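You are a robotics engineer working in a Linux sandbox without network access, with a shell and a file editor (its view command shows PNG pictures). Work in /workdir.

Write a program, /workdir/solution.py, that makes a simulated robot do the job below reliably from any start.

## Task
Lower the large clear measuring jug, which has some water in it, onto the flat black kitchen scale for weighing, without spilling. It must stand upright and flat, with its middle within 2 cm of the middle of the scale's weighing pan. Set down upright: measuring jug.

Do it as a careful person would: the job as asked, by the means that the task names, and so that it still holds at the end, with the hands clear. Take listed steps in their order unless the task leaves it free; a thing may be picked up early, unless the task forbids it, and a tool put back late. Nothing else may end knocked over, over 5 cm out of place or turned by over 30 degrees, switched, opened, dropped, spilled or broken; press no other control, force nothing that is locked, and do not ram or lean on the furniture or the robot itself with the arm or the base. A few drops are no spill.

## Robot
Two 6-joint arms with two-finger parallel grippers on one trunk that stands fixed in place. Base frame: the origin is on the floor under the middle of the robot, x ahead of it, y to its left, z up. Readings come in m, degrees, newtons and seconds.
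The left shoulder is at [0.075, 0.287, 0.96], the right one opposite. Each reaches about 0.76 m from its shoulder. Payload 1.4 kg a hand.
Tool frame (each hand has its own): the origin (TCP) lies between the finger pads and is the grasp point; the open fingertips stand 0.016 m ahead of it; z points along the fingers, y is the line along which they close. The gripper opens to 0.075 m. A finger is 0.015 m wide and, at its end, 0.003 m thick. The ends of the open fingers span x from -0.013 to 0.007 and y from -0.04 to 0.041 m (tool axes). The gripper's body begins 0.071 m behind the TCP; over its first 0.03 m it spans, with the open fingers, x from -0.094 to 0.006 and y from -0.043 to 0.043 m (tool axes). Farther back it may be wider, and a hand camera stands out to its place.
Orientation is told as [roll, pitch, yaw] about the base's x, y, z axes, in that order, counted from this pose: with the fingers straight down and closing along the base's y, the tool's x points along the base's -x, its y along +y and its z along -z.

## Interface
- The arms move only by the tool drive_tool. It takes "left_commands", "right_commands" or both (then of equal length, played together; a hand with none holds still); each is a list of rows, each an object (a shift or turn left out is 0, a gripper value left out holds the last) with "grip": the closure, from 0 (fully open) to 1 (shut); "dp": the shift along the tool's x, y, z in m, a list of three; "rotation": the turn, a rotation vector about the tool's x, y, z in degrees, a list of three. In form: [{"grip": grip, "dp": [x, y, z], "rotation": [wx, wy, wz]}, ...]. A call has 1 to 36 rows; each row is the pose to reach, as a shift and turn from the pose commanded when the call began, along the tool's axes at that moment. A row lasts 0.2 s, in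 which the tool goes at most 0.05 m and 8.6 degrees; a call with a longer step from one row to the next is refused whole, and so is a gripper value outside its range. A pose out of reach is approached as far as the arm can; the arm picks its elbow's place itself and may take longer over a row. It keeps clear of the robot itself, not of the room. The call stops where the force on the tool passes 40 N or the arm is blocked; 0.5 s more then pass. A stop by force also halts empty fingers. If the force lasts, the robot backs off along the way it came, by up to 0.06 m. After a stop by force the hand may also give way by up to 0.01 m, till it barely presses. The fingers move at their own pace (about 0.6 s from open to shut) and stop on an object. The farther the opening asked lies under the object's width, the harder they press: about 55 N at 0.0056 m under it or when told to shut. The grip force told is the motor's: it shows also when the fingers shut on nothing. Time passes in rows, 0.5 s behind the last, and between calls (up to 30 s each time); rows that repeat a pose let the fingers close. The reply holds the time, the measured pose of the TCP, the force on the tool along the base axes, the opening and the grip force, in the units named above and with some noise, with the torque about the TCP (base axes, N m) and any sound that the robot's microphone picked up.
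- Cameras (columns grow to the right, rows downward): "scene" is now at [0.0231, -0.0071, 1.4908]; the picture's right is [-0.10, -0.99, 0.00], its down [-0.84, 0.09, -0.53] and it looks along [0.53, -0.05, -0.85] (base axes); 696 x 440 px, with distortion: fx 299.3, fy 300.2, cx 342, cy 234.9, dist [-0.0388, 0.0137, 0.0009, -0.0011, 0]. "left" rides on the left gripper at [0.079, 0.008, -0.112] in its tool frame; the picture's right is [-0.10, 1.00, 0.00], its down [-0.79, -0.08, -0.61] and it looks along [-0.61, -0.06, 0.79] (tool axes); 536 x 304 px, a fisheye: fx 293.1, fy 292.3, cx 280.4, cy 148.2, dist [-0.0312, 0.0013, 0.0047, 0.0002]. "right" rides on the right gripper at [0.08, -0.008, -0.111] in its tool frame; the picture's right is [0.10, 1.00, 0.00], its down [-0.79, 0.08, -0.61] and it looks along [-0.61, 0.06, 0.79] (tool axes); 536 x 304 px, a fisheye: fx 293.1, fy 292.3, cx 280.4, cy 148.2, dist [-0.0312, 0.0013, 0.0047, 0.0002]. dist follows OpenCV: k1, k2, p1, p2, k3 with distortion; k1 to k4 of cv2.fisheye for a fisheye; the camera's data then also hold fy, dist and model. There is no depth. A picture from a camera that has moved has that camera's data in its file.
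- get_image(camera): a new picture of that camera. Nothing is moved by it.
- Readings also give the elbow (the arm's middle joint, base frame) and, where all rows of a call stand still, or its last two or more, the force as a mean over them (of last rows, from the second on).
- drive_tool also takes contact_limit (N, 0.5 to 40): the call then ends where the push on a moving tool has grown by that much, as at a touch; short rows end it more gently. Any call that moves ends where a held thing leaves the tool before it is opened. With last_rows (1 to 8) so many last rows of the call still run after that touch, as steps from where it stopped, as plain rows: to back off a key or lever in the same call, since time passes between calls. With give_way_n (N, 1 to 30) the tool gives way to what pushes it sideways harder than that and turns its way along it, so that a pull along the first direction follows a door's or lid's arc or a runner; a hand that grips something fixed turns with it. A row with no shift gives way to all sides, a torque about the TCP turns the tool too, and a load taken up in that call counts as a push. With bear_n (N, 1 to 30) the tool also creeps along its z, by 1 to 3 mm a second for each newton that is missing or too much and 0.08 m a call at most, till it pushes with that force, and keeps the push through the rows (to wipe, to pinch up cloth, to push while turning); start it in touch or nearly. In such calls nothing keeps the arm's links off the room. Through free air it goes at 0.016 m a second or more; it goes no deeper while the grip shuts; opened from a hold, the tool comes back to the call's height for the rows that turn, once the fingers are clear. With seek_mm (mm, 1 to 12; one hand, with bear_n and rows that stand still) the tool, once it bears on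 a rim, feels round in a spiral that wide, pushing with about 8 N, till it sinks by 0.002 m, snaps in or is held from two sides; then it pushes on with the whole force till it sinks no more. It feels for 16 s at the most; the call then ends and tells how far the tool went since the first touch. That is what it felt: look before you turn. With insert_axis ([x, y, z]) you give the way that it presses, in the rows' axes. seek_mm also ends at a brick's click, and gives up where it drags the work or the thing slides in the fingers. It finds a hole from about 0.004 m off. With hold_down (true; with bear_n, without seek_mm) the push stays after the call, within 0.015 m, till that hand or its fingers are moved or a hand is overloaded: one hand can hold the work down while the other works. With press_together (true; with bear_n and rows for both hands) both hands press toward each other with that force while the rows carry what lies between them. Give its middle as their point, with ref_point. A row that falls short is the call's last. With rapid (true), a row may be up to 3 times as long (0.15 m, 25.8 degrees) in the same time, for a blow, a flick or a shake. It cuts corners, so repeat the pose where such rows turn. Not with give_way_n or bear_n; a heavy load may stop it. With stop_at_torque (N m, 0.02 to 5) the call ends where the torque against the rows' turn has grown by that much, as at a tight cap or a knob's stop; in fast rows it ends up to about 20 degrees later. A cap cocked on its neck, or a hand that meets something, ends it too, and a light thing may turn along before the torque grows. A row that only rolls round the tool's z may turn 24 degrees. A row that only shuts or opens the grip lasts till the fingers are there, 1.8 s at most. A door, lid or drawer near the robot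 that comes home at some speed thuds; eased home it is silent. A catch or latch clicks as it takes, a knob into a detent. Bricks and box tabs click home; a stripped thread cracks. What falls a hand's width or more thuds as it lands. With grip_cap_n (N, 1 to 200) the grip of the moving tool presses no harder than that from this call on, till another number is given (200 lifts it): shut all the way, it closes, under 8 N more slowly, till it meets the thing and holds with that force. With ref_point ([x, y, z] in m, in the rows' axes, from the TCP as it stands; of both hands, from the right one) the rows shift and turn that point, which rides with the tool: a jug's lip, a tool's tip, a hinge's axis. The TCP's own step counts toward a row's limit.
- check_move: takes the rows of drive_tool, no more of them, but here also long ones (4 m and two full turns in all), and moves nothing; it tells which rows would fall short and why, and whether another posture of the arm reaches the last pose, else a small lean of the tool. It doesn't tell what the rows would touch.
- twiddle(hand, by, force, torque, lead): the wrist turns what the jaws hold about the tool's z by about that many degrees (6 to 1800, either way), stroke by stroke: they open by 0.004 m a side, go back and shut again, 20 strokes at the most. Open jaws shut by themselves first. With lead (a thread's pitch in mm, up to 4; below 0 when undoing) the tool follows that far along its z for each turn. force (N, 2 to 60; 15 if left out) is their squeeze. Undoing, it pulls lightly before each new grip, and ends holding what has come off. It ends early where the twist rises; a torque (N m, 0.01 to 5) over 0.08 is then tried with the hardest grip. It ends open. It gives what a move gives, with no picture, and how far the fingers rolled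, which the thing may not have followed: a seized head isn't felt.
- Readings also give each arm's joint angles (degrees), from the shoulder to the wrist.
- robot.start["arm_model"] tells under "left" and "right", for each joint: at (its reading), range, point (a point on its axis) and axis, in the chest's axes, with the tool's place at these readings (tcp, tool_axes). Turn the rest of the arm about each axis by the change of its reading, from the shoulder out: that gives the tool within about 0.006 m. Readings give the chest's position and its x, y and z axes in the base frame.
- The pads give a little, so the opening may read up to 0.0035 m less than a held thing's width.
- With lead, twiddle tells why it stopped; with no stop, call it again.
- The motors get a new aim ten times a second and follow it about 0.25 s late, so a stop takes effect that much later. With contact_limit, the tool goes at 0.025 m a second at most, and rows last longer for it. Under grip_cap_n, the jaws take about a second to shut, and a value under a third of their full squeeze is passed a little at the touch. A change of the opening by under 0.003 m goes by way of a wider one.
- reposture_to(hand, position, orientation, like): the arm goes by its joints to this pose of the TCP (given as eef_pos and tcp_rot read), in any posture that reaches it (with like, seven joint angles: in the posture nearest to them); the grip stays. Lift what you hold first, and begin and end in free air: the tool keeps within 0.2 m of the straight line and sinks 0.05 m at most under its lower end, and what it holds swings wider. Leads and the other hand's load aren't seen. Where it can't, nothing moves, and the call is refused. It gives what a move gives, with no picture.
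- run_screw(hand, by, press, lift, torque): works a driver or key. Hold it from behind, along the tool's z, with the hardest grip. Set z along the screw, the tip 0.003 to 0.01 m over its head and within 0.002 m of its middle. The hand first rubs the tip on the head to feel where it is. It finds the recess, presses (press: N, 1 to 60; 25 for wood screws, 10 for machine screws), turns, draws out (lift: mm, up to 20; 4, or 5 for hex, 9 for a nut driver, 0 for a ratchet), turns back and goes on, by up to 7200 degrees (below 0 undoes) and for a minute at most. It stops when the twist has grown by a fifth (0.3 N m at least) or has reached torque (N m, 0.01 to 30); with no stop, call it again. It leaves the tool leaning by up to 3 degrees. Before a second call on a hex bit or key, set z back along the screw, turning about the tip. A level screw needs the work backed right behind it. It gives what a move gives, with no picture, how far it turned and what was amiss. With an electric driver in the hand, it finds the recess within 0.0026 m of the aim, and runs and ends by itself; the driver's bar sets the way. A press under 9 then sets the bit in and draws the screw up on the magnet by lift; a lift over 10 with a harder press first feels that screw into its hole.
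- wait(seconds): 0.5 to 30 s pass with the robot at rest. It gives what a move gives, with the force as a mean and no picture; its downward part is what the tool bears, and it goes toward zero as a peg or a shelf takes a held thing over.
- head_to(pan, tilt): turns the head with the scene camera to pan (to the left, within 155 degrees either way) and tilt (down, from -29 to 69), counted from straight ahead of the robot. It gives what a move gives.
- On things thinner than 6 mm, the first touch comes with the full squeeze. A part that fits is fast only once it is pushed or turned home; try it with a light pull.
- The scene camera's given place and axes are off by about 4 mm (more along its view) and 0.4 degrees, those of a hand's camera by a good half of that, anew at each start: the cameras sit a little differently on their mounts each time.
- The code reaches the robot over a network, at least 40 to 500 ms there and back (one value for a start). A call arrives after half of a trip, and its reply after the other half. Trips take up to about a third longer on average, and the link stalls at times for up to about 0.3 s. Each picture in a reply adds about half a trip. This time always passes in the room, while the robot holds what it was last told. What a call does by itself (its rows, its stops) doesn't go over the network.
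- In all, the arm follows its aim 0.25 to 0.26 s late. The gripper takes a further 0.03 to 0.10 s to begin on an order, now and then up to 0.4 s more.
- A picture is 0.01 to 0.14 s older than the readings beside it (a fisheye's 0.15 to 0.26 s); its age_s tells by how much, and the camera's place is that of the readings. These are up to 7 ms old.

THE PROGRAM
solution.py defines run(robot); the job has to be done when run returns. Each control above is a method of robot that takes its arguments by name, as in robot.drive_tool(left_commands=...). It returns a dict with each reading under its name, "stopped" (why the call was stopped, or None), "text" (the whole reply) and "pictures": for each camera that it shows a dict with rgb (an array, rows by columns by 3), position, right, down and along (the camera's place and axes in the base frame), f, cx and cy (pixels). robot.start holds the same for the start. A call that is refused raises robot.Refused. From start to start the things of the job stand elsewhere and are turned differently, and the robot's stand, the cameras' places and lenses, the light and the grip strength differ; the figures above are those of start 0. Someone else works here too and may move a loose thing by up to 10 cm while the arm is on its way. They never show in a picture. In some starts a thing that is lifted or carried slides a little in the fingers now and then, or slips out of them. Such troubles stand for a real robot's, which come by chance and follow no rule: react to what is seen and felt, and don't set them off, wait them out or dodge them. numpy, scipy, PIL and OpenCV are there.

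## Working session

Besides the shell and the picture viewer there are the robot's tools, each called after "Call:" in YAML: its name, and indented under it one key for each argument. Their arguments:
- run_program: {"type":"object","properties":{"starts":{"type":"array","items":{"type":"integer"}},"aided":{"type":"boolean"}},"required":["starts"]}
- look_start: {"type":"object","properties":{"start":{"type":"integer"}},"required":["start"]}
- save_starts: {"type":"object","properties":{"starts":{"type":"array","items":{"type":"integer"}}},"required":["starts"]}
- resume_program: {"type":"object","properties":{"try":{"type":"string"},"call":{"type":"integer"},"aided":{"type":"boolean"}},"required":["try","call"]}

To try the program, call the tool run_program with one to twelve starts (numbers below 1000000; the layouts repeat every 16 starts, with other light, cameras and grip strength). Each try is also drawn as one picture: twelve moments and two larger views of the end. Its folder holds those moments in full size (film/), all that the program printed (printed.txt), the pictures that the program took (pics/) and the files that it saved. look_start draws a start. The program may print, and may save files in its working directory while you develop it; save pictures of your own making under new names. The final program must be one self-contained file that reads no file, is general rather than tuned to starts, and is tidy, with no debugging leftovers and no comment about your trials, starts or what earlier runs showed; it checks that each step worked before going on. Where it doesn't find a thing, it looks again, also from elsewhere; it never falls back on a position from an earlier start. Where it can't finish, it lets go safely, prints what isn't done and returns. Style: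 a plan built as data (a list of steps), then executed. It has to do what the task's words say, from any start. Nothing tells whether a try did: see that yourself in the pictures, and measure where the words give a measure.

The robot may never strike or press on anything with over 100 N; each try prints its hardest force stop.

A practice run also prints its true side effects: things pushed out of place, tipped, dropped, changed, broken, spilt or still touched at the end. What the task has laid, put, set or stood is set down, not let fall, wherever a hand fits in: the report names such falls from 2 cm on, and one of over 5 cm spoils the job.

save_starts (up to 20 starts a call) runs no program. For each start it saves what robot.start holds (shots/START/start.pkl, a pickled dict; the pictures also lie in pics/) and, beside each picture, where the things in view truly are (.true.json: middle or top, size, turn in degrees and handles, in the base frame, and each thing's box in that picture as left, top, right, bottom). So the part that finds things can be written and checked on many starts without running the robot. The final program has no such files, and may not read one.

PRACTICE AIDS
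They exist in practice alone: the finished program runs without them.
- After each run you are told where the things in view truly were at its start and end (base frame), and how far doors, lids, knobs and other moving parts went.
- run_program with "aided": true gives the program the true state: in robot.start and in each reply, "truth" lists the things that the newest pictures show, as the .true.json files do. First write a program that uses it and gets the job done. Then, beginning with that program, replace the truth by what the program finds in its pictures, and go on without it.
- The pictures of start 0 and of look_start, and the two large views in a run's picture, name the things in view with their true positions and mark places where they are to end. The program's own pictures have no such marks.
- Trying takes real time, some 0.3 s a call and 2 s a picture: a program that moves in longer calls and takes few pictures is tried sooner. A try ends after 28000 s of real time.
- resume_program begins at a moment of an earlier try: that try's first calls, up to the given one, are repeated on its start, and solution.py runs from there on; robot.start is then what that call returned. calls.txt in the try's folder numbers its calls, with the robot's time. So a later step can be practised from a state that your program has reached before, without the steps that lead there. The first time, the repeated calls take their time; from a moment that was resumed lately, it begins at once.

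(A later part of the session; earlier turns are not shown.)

View /workdir/runs/029_start203/film.png

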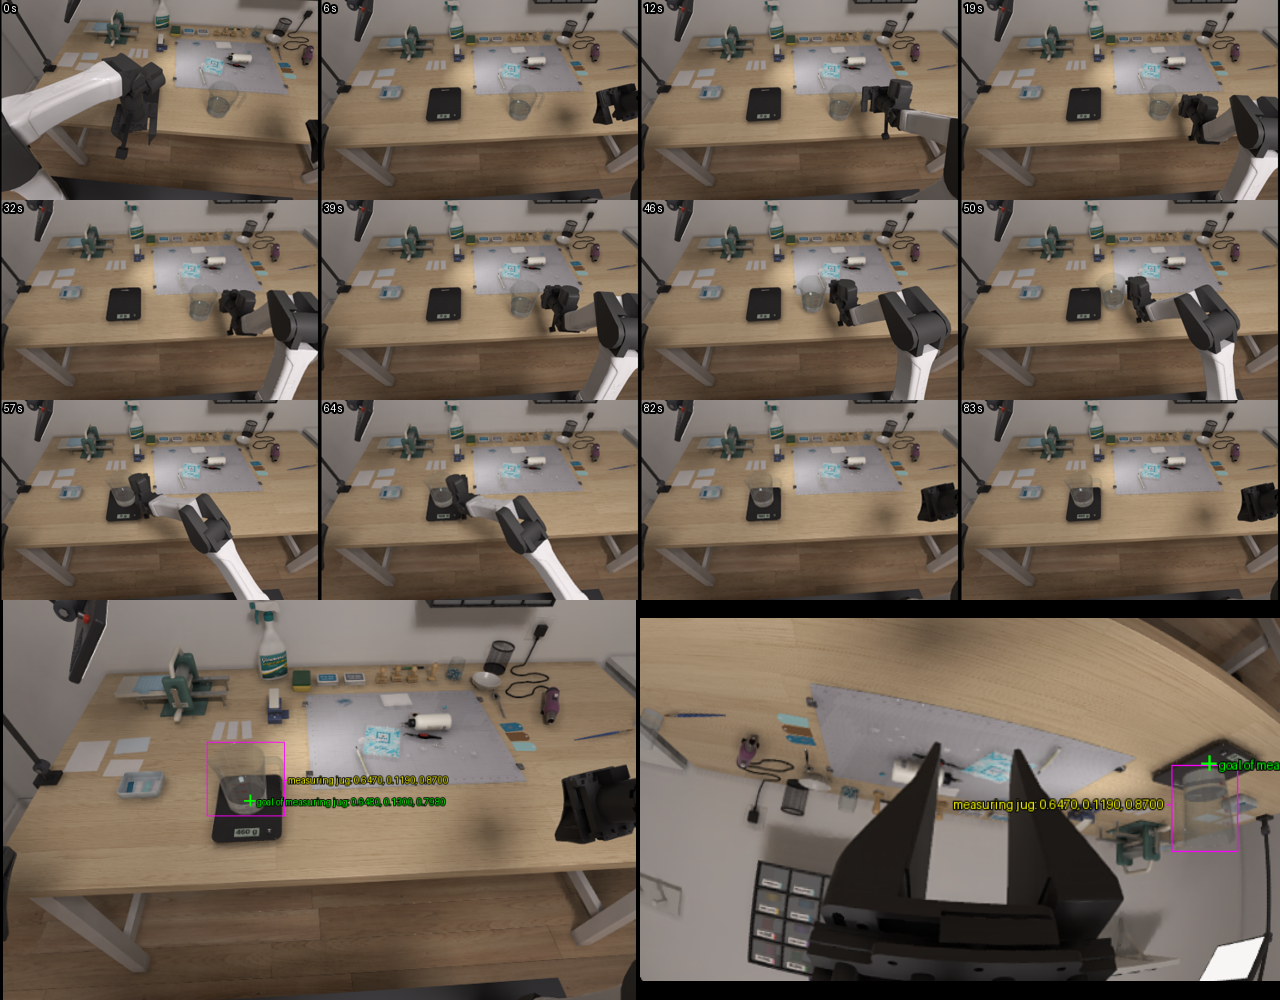

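Call:
run_program:
  starts: [208,209,210,211,5024,5025,5026,5027,7308,7309,7310,7311]

```text
start 208: the program ran to its end; ended at 95 s after 70 calls; force stops 0; side effects: none; picture: runs/030_start208/film.png
truly, at the start (base frame, m): measuring jug middle [0.472, -0.143, 0.852], turned -90.0 degrees; kitchen scale pan top [0.598, 0.13, 0.798], turned -90.0 degrees; kitchen scale tare button middle [0.494, 0.075, 0.799], slid to -0.0 (shut 0.0, open 0.002); kitchen scale middle [0.58, 0.13, 0.789], turned -90.0 degrees; filming light switch middle [0.6, 0.331, 1.257], slid to -0.0 (shut 0.0, open 0.01)
truly, at the end (base frame, m): measuring jug middle [0.602, 0.125, 0.87], turned -87.0 degrees; kitchen scale pan top [0.598, 0.13, 0.798], turned -90.0 degrees
truly, parts that move: kitchen scale tare button slides from 0 (shut) to 2 (open) mm: -0 at the start, -0 to -0 on the way, -0 at the end; filming light switch slides from 0 (shut) to 10 (open) mm: -0 at the start, -0 to -0 on the way, -0 at the end; card front turns from 0 (shut) to 172 (open) degrees: -0 at the start, -0 to -0 on the way, -0 at the end; ribbon bow turns from -9 (shut) to 60 (open) degrees: -4.5 at the start, -4.5 to -4.5 on the way, -4.5 at the end; ribbon bow turns from -4 (shut) to 60 (open) degrees: 0 at the start, 0 to 0 on the way, 0 at the end; tweezer grip turns from 0 (shut) to 4 (open) degrees: -0 at the start, -0 to -0 on the way, -0 at the end; punch lever turns from 0 (shut) to 16 (open) degrees: -0 at the start, -0 to -0 on the way, -0 at the end
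Done: the jug stands on the middle of the scale's pan.

start 209: the program ran to its end; ended at 91 s after 66 calls; force stops 0; side effects: none; picture: runs/030_start209/film.png
truly, at the start (base frame, m): measuring jug middle [0.474, -0.085, 0.852], turned -90.0 degrees; kitchen scale pan top [0.598, 0.13, 0.798], turned -90.0 degrees; kitchen scale tare button middle [0.494, 0.075, 0.799], slid to -0.0 (shut 0.0, open 0.002); kitchen scale middle [0.58, 0.13, 0.789], turned -90.0 degrees
truly, at the end (base frame, m): measuring jug middle [0.597, 0.121, 0.87], turned -88.0 degrees; kitchen scale pan top [0.598, 0.13, 0.798], turned -90.0 degrees
truly, parts that move: kitchen scale tare button slides from 0 (shut) to 2 (open) mm: -0 at the start, -0 to -0 on the way, -0 at the end; ribbon bow turns from -9 (shut) to 60 (open) degrees: -4.5 at the start, -4.5 to -4.5 on the way, -4.5 at the end; card front turns from 0 (shut) to 172 (open) degrees: -0 at the start, -0 to -0 on the way, -0 at the end; ribbon bow turns from -4 (shut) to 60 (open) degrees: 0 at the start, 0 to 0 on the way, 0 at the end; tweezer grip turns from 0 (shut) to 4 (open) degrees: -0 at the start, -0 to -0 on the way, -0 at the end; punch lever turns from 0 (shut) to 16 (open) degrees: -0 at the start, -0 to -0 on the way, -0 at the end
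Done: the jug stands on the middle of the scale's pan.

start 210: the program ran to its end; ended at 151 s after 114 calls; force stops 0; side effects: something was spilt; picture: runs/030_start210/film.png
truly, at the start (base frame, m): measuring jug middle [0.573, -0.074, 0.852], turned -90.0 degrees; kitchen scale pan top [0.648, 0.13, 0.798], turned -90.0 degrees; kitchen scale tare button middle [0.544, 0.075, 0.799], slid to -0.0 (shut 0.0, open 0.002); kitchen scale middle [0.63, 0.13, 0.789], turned -90.0 degrees
truly, at the end (base frame, m): measuring jug middle [0.647, 0.121, 0.87], turned -85.0 degrees; kitchen scale pan top [0.648, 0.13, 0.798], turned -90.0 degrees
truly, parts that move: kitchen scale tare button slides from 0 (shut) to 2 (open) mm: -0 at the start, -0 to -0 on the way, -0 at the end; card front turns from 0 (shut) to 172 (open) degrees: -0 at the start, -0 to -0 on the way, -0 at the end; ribbon bow turns from -4 (shut) to 60 (open) degrees: 0 at the start, 0 to 0 on the way, 0 at the end; ribbon bow turns from -9 (shut) to 60 (open) degrees: -4.5 at the start, -4.5 to -4.5 on the way, -4.5 at the end; ribbon bow turns from -4 (shut) to 60 (open) degrees: 0 at the start, 0 to 0 on the way, 0 at the end; tweezer grip turns from 0 (shut) to 4 (open) degrees: -0 at the start, -0 to -0 on the way, -0 at the end; punch lever turns from 0 (shut) to 16 (open) degrees: -0 at the start, -0 to -0 on the way, -0 at the end
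Could not carry the jug over the pan: the jug is slipping out of the fingers
Done: the jug stands on the middle of the scale's pan.

start 211: the program ran to its end; ended at 100 s after 67 calls; force stops 0; side effects: none; picture: runs/030_start211/film.png
truly, at the start (base frame, m): measuring jug middle [0.439, -0.133, 0.852], turned -90.0 degrees; kitchen scale pan top [0.598, 0.13, 0.798], turned -90.0 degrees; kitchen scale tare button middle [0.494, 0.075, 0.799], slid to -0.0 (shut 0.0, open 0.002); kitchen scale middle [0.58, 0.13, 0.789], turned -90.0 degrees
truly, at the end (base frame, m): measuring jug middle [0.602, 0.125, 0.87], turned -86.0 degrees; kitchen scale pan top [0.598, 0.13, 0.798], turned -90.0 degrees
truly, parts that move: kitchen scale tare button slides from 0 (shut) to 2 (open) mm: -0 at the start, -0 to -0 on the way, -0 at the end; card front turns from 0 (shut) to 172 (open) degrees: -0 at the start, -0 to -0 on the way, -0 at the end; ribbon bow turns from -9 (shut) to 60 (open) degrees: -4.5 at the start, -4.5 to -4.5 on the way, -4.5 at the end; ribbon bow turns from -4 (shut) to 60 (open) degrees: 0 at the start, 0 to 0 on the way, 0 at the end; tweezer grip turns from 0 (shut) to 4 (open) degrees: -0 at the start, -0 to -0 on the way, -0 at the end; punch lever turns from 0 (shut) to 16 (open) degrees: -0 at the start, -0 to -0 on the way, -0 at the end
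Done: the jug stands on the middle of the scale's pan.

start 5024: the program ran to its end; ended at 183 s after 128 calls; force stops 0; side effects: none; picture: runs/030_start5024/film.png
truly, at the start (base frame, m): measuring jug middle [0.472, -0.143, 0.852], turned -90.0 degrees; kitchen scale pan top [0.598, 0.13, 0.798], turned -90.0 degrees; kitchen scale tare button middle [0.494, 0.075, 0.799], slid to -0.0 (shut 0.0, open 0.002); kitchen scale middle [0.58, 0.13, 0.789], turned -90.0 degrees
truly, at the end (base frame, m): measuring jug middle [0.595, 0.122, 0.87], turned -85.0 degrees; kitchen scale pan top [0.598, 0.13, 0.798], turned -90.0 degrees
truly, parts that move: kitchen scale tare button slides from 0 (shut) to 2 (open) mm: -0 at the start, -0 to -0 on the way, -0 at the end; card front turns from 0 (shut) to 172 (open) degrees: -0 at the start, -0 to -0 on the way, -0 at the end; ribbon bow turns from -9 (shut) to 60 (open) degrees: -4.5 at the start, -4.5 to -4.5 on the way, -4.5 at the end; ribbon bow turns from -4 (shut) to 60 (open) degrees: 0 at the start, 0 to 0 on the way, 0 at the end; tweezer grip turns from 0 (shut) to 4 (open) degrees: -0 at the start, -0 to -0 on the way, -0 at the end; punch lever turns from 0 (shut) to 16 (open) degrees: -0 at the start, -0 to -0 on the way, -0 at the end
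Could not carry the jug over the pan: the jug has slid too far in the fingers
Done: the jug stands on the middle of the scale's pan.

start 5025: the program ran to its end; ended at 87 s after 65 calls; force stops 0; side effects: none; picture: runs/030_start5025/film.png
truly, at the start (base frame, m): measuring jug middle [0.474, -0.085, 0.852], turned -90.0 degrees; kitchen scale pan top [0.598, 0.13, 0.798], turned -90.0 degrees; kitchen scale tare button middle [0.494, 0.075, 0.799], slid to -0.0 (shut 0.0, open 0.002); kitchen scale middle [0.58, 0.13, 0.789], turned -90.0 degrees; filming light switch middle [0.6, 0.331, 1.257], slid to -0.0 (shut 0.0, open 0.01)
truly, at the end (base frame, m): measuring jug middle [0.598, 0.121, 0.87], turned -86.0 degrees; kitchen scale pan top [0.598, 0.13, 0.798], turned -90.0 degrees
truly, parts that move: kitchen scale tare button slides from 0 (shut) to 2 (open) mm: -0 at the start, -0 to -0 on the way, -0 at the end; filming light switch slides from 0 (shut) to 10 (open) mm: -0 at the start, -0 to -0 on the way, -0 at the end; ribbon bow turns from -9 (shut) to 60 (open) degrees: -4.5 at the start, -4.5 to -4.5 on the way, -4.5 at the end; ribbon bow turns from -9 (shut) to 60 (open) degrees: -4.5 at the start, -4.5 to -4.5 on the way, -4.5 at the end; card front turns from 0 (shut) to 172 (open) degrees: -0 at the start, -0 to -0 on the way, -0 at the end; ribbon bow turns from -4 (shut) to 60 (open) degrees: 0 at the start, 0 to 0 on the way, 0 at the end; tweezer grip turns from 0 (shut) to 4 (open) degrees: -0 at the start, -0 to -0 on the way, -0 at the end; punch lever turns from 0 (shut) to 16 (open) degrees: -0 at the start, -0 to -0 on the way, -0 at the end
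Done: the jug stands on the middle of the scale's pan.

start 5026: the program ran to its end; ended at 87 s after 70 calls; force stops 0; side effects: none; picture: runs/030_start5026/film.png
truly, at the start (base frame, m): measuring jug middle [0.573, -0.074, 0.852], turned -90.0 degrees; kitchen scale pan top [0.648, 0.13, 0.798], turned -90.0 degrees; kitchen scale tare button middle [0.544, 0.075, 0.799], slid to -0.0 (shut 0.0, open 0.002); kitchen scale middle [0.63, 0.13, 0.789], turned -90.0 degrees
truly, at the end (base frame, m): measuring jug middle [0.653, 0.124, 0.87], turned -89.0 degrees; kitchen scale pan top [0.648, 0.13, 0.798], turned -90.0 degrees
truly, parts that move: kitchen scale tare button slides from 0 (shut) to 2 (open) mm: -0 at the start, -0 to -0 on the way, -0 at the end; ribbon bow turns from -9 (shut) to 60 (open) degrees: -4.5 at the start, -4.5 to -4.5 on the way, -4.5 at the end; card front turns from 0 (shut) to 172 (open) degrees: -0 at the start, -0 to -0 on the way, -0 at the end; ribbon bow turns from -4 (shut) to 60 (open) degrees: 0 at the start, 0 to 0 on the way, 0 at the end; tweezer grip turns from 0 (shut) to 4 (open) degrees: -0 at the start, -0 to -0 on the way, -0 at the end; punch lever turns from 0 (shut) to 16 (open) degrees: -0 at the start, -0 to -0 on the way, -0 at the end
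Done: the jug stands on the middle of the scale's pan.

start 5027: the program ran to its end; ended at 85 s after 66 calls; force stops 0; side effects: none; picture: runs/030_start5027/film.png
truly, at the start (base frame, m): measuring jug middle [0.439, -0.133, 0.852], turned -90.0 degrees; kitchen scale pan top [0.598, 0.13, 0.798], turned -90.0 degrees; kitchen scale tare button middle [0.494, 0.075, 0.799], slid to -0.0 (shut 0.0, open 0.002); kitchen scale middle [0.58, 0.13, 0.789], turned -90.0 degrees; filming light switch middle [0.6, 0.331, 1.257], slid to -0.0 (shut 0.0, open 0.01)
truly, at the end (base frame, m): measuring jug middle [0.603, 0.124, 0.87], turned -87.0 degrees; kitchen scale pan top [0.598, 0.13, 0.798], turned -90.0 degrees
truly, parts that move: kitchen scale tare button slides from 0 (shut) to 2 (open) mm: -0 at the start, -0 to -0 on the way, -0 at the end; filming light switch slides from 0 (shut) to 10 (open) mm: -0 at the start, -0 to -0 on the way, -0 at the end; card front turns from 0 (shut) to 172 (open) degrees: -0 at the start, -0 to -0 on the way, -0 at the end; ribbon bow turns from -9 (shut) to 60 (open) degrees: -4.5 at the start, -4.5 to -4.5 on the way, -4.5 at the end; ribbon bow turns from -4 (shut) to 60 (open) degrees: 0 at the start, 0 to 0 on the way, 0 at the end; tweezer grip turns from 0 (shut) to 4 (open) degrees: -0 at the start, -0 to -0 on the way, -0 at the end; punch lever turns from 0 (shut) to 16 (open) degrees: -0 at the start, -0 to -0 on the way, -0 at the end
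Done: the jug stands on the middle of the scale's pan.

start 7308: the program ran to its end; ended at 175 s after 118 calls; force stops 0; side effects: none; picture: runs/030_start7308/film.png
truly, at the start (base frame, m): measuring jug middle [0.491, -0.103, 0.852], turned -90.0 degrees; kitchen scale pan top [0.598, 0.13, 0.798], turned -90.0 degrees; kitchen scale tare button middle [0.494, 0.075, 0.799], slid to -0.0 (shut 0.0, open 0.002); kitchen scale middle [0.58, 0.13, 0.789], turned -90.0 degrees; filming light switch middle [0.6, 0.331, 1.257], slid to -0.0 (shut 0.0, open 0.01)
truly, at the end (base frame, m): measuring jug middle [0.603, 0.125, 0.87], turned -84.0 degrees; kitchen scale pan top [0.598, 0.13, 0.798], turned -90.0 degrees
truly, parts that move: kitchen scale tare button slides from 0 (shut) to 2 (open) mm: -0 at the start, -0 to -0 on the way, -0 at the end; filming light switch slides from 0 (shut) to 10 (open) mm: -0 at the start, -0 to -0 on the way, -0 at the end; ribbon bow turns from -9 (shut) to 60 (open) degrees: -4.5 at the start, -4.5 to -4.5 on the way, -4.5 at the end; card front turns from 0 (shut) to 172 (open) degrees: -0 at the start, -0 to -0 on the way, -0 at the end; ribbon bow turns from -4 (shut) to 60 (open) degrees: 0 at the start, 0 to 0 on the way, 0 at the end; tweezer grip turns from 0 (shut) to 4 (open) degrees: -0 at the start, -0 to -0 on the way, -0 at the end; punch lever turns from 0 (shut) to 16 (open) degrees: -0 at the start, -0 to -0 on the way, -0 at the end
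Could not lift the jug: the jug has slid too far in the fingers
Done: the jug stands on the middle of the scale's pan.

start 7309: the program ran to its end; ended at 88 s after 69 calls; force stops 0; side effects: none; picture: runs/030_start7309/film.png
truly, at the start (base frame, m): measuring jug middle [0.586, -0.301, 0.852], turned -90.0 degrees; kitchen scale pan top [0.598, 0.08, 0.798], turned -90.0 degrees; kitchen scale tare button middle [0.494, 0.025, 0.799], slid to -0.0 (shut 0.0, open 0.002); kitchen scale middle [0.58, 0.08, 0.789], turned -90.0 degrees
truly, at the end (base frame, m): measuring jug middle [0.594, 0.071, 0.87], turned -84.0 degrees; kitchen scale pan top [0.598, 0.08, 0.798], turned -90.0 degrees
truly, parts that move: kitchen scale tare button slides from 0 (shut) to 2 (open) mm: -0 at the start, -0 to -0 on the way, -0 at the end; tweezer grip turns from 0 (shut) to 4 (open) degrees: -0 at the start, -0 to -0 on the way, -0 at the end; card front turns from 0 (shut) to 172 (open) degrees: -0 at the start, -0 to -0 on the way, -0 at the end; ribbon bow turns from -4 (shut) to 60 (open) degrees: 0 at the start, 0 to 0 on the way, 0 at the end; ribbon bow turns from -9 (shut) to 60 (open) degrees: -4.5 at the start, -4.5 to -4.5 on the way, -4.5 at the end; punch lever turns from 0 (shut) to 16 (open) degrees: -0 at the start, -0 to -0 on the way, -0 at the end
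Done: the jug stands on the middle of the scale's pan.

start 7310: the program ran to its end; ended at 89 s after 73 calls; force stops 0; side effects: none; picture: runs/030_start7310/film.png
truly, at the start (base frame, m): measuring jug middle [0.558, -0.223, 0.852], turned -90.0 degrees; kitchen scale pan top [0.598, 0.18, 0.798], turned -90.0 degrees; kitchen scale tare button middle [0.494, 0.125, 0.799], slid to -0.0 (shut 0.0, open 0.002); kitchen scale middle [0.58, 0.18, 0.789], turned -90.0 degrees
truly, at the end (base frame, m): measuring jug middle [0.602, 0.171, 0.87], turned -87.0 degrees; kitchen scale pan top [0.598, 0.18, 0.798], turned -90.0 degrees; filming light switch middle [0.6, 0.381, 1.257], slid to -0.0 (shut 0.0, open 0.01)
truly, parts that move: kitchen scale tare button slides from 0 (shut) to 2 (open) mm: -0 at the start, -0 to -0 on the way, -0 at the end; tweezer grip turns from 0 (shut) to 4 (open) degrees: -0 at the start, -0 to -0 on the way, -0 at the end; card front turns from 0 (shut) to 172 (open) degrees: -0 at the start, -0 to -0 on the way, -0 at the end; ribbon bow turns from -4 (shut) to 60 (open) degrees: 0 at the start, 0 to 0 on the way, 0 at the end; ribbon bow turns from -9 (shut) to 60 (open) degrees: -4.5 at the start, -4.5 to -4.5 on the way, -4.5 at the end; filming light switch slides from 0 (shut) to 10 (open) mm: -0 at the start, -0 to -0 on the way, -0 at the end; punch lever turns from 0 (shut) to 16 (open) degrees: -0 at the start, -0 to -0 on the way, -0 at the end
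Could not carry the jug over the pan: the jug has slid too far in the fingers
Done: the jug stands on the middle of the scale's pan.

start 7311: the program ran to its end; ended at 103 s after 74 calls; force stops 0; side effects: none; picture: runs/030_start7311/film.png
truly, at the start (base frame, m): measuring jug middle [0.479, -0.156, 0.852], turned -90.0 degrees; kitchen scale pan top [0.648, 0.18, 0.798], turned -90.0 degrees; kitchen scale tare button middle [0.544, 0.125, 0.799], slid to -0.0 (shut 0.0, open 0.002); kitchen scale middle [0.63, 0.18, 0.789], turned -90.0 degrees
truly, at the end (base frame, m): measuring jug middle [0.651, 0.173, 0.87], turned -86.0 degrees; kitchen scale pan top [0.648, 0.18, 0.798], turned -90.0 degrees
truly, parts that move: kitchen scale tare button slides from 0 (shut) to 2 (open) mm: -0 at the start, -0 to -0 on the way, -0 at the end; card front turns from 0 (shut) to 172 (open) degrees: -0 at the start, -0 to -0 on the way, -0 at the end; ribbon bow turns from -4 (shut) to 60 (open) degrees: 0 at the start, 0 to 0 on the way, 0 at the end; ribbon bow turns from -4 (shut) to 60 (open) degrees: 0 at the start, 0 to 0 on the way, 0 at the end; ribbon bow turns from -9 (shut) to 60 (open) degrees: -4.5 at the start, -4.5 to -4.5 on the way, -4.5 at the end; tweezer grip turns from 0 (shut) to 4 (open) degrees: -0 at the start, -0 to -0 on the way, -0 at the end; punch lever turns from 0 (shut) to 16 (open) degrees: -0 at the start, -0 to -0 on the way, -0 at the end
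Done: the jug stands on the middle of the scale's pan.
```

View /workdir/runs/030_start210/film.png

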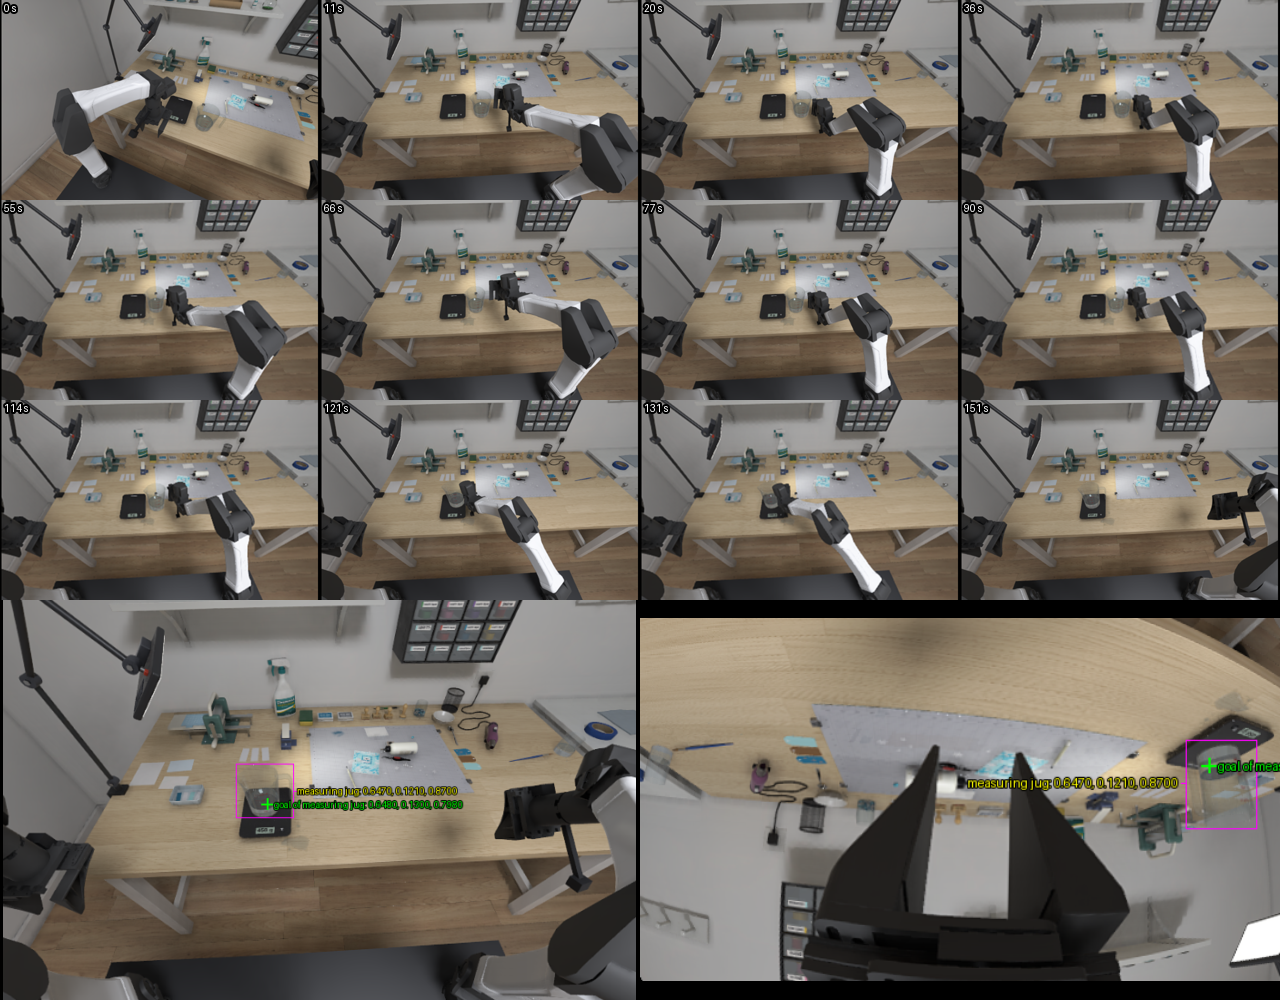

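```bash
cd /workdir && cut -c1-260 runs/030_start210/calls.txt | sed -n 1,120p; ls runs/030_start210/pics | head -100; ls dev
```

```text
1 2.0 s drive_tool
2 4.4 s drive_tool
3 5.8 s head_to
4 6.0 s get_image
5 7.8 s drive_tool
6 7.9 s get_image
7 11.2 s drive_tool
8 11.4 s get_image
9 12.9 s drive_tool
10 13.0 s get_image
11 14.5 s drive_tool
12 14.7 s get_image
13 15.7 s get_image
14 17.0 s drive_tool
15 18.8 s drive_tool
16 18.9 s get_image
17 19.9 s get_image
18 21.4 s drive_tool
19 21.5 s get_image
20 22.5 s get_image
21 24.2 s drive_tool
22 25.8 s drive_tool
23 25.9 s get_image
24 26.8 s get_image
25 28.8 s drive_tool
26 30.1 s drive_tool
27 30.2 s get_image
28 31.5 s drive_tool
29 32.5 s drive_tool
30 33.5 s drive_tool
31 34.5 s drive_tool
32 35.5 s drive_tool
33 36.6 s drive_tool
34 37.6 s drive_tool
35 40.4 s drive_tool
36 43.0 s drive_tool
37 45.9 s drive_tool
38 48.7 s drive_tool
39 48.8 s get_image
40 51.1 s drive_tool
41 52.1 s drive_tool
42 53.8 s drive_tool
43 55.0 s drive_tool
44 58.0 s drive_tool
45 59.1 s head_to
46 59.2 s get_image
47 61.6 s drive_tool
48 61.7 s get_image
49 65.4 s drive_tool
50 65.5 s get_image
51 67.1 s drive_tool
52 67.2 s get_image
53 68.8 s drive_tool
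54 68.9 s get_image
55 70.0 s get_image
56 71.5 s drive_tool
57 73.4 s drive_tool
58 73.5 s get_image
59 74.6 s get_image
60 76.1 s drive_tool
61 76.3 s get_image
62 77.3 s get_image
63 79.3 s drive_tool
64 80.9 s drive_tool
65 81.0 s get_image
66 81.9 s get_image
67 84.0 s drive_tool
68 84.8 s drive_tool
69 85.0 s get_image
70 86.3 s drive_tool
71 87.3 s drive_tool
72 88.3 s drive_tool
73 89.3 s drive_tool
74 90.3 s drive_tool
75 91.4 s drive_tool
76 92.4 s drive_tool
77 95.2 s drive_tool
78 98.0 s drive_tool
79 100.7 s drive_tool
80 103.3 s drive_tool
81 106.1 s drive_tool
82 106.2 s get_image
83 109.2 s drive_tool
84 111.8 s drive_tool
85 114.4 s drive_tool
86 114.5 s get_image
87 116.7 s drive_tool
88 116.8 s get_image
89 118.9 s drive_tool
90 119.0 s get_image
91 121.1 s drive_tool
92 121.2 s get_image
93 122.9 s drive_tool
94 123.0 s get_image
95 124.4 s drive_tool
96 124.5 s get_image
97 126.0 s drive_tool
98 127.2 s drive_tool
99 128.6 s drive_tool
100 130.1 s drive_tool
101 131.5 s drive_tool
102 132.3 s drive_tool
103 133.7 s drive_tool
104 136.6 s drive_tool
105 138.0 s drive_tool
106 139.6 s drive_tool
107 141.7 s drive_tool
108 142.7 s drive_tool
109 144.3 s drive_tool
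110 145.5 s drive_tool
111 146.7 s drive_tool
112 150.0 s drive_tool
113 151.1 s head_to
114 151.2 s get_image
000_left.json
000_left.png
000_right.json
000_right.png
000_scene.json
000_scene.png
005_scene.json
005_scene.png
007_scene.json
007_scene.png
009_scene.json
009_scene.png
011_scene.json
011_scene.png
013_right.json
013_right.png
014_scene.json
014_scene.png
017_right.json
017_right.png
018_scene.json
018_scene.png
020_right.json
020_right.png
021_scene.json
021_scene.png
024_right.json
024_right.png
025_scene.json
025_scene.png
028_scene.json
028_scene.png
043_scene.json
043_scene.png
051_scene.json
051_scene.png
053_scene.json
053_scene.png
055_scene.json
055_scene.png
057_scene.json
057_scene.png
059_right.json
059_right.png
060_scene.json
060_scene.png
063_right.json
063_right.png
064_scene.json
064_scene.png
066_right.json
066_right.png
067_scene.json
067_scene.png
070_right.json
070_right.png
071_scene.json
071_scene.png
074_scene.json
074_scene.png
090_scene.json
090_scene.png
095_scene.json
095_scene.png
097_scene.json
097_scene.png
099_scene.json
099_scene.png
101_scene.json
101_scene.png
103_scene.json
103_scene.png
105_scene.json
105_scene.png
126_scene.json
126_scene.png
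D.pkl
F.pkl
bak19
base.py
cmd_.py
e1.py
e2.py
e3.py
e4.py
e5.py
e6.py
ed.py
final.py
kin.py
mk.sh
mkfinal.sh
neg.npy
p1_head.py
p2_geom.py
p3_old.py
p3_v2.py
p3_vision.py
p4_arm.py
p4_v1.py
p5_inplane.py
p5_job.py
p5_side_draft.py
r2.py
sm.py
sol.py
t1.py
t10.py
t11.py
t12.py
t13.py
t14.py
t15.py
t16.py
t17.py
t18.py
t19.py
t2.py
t20.py
t21.py
t3.py
t30.py
t31.py
t32.py
t33.py
t34.py
t35.py
t36.py
t37.py
t38.py
t39.py
t4.py
t40.py
t5.py
t6.py
t7.py
t8.py
t9.py
tools.py
tr.py
vis.py
wrap.py
x_ease.py
x_moved.py
x_profile.py
x_seat.py
```

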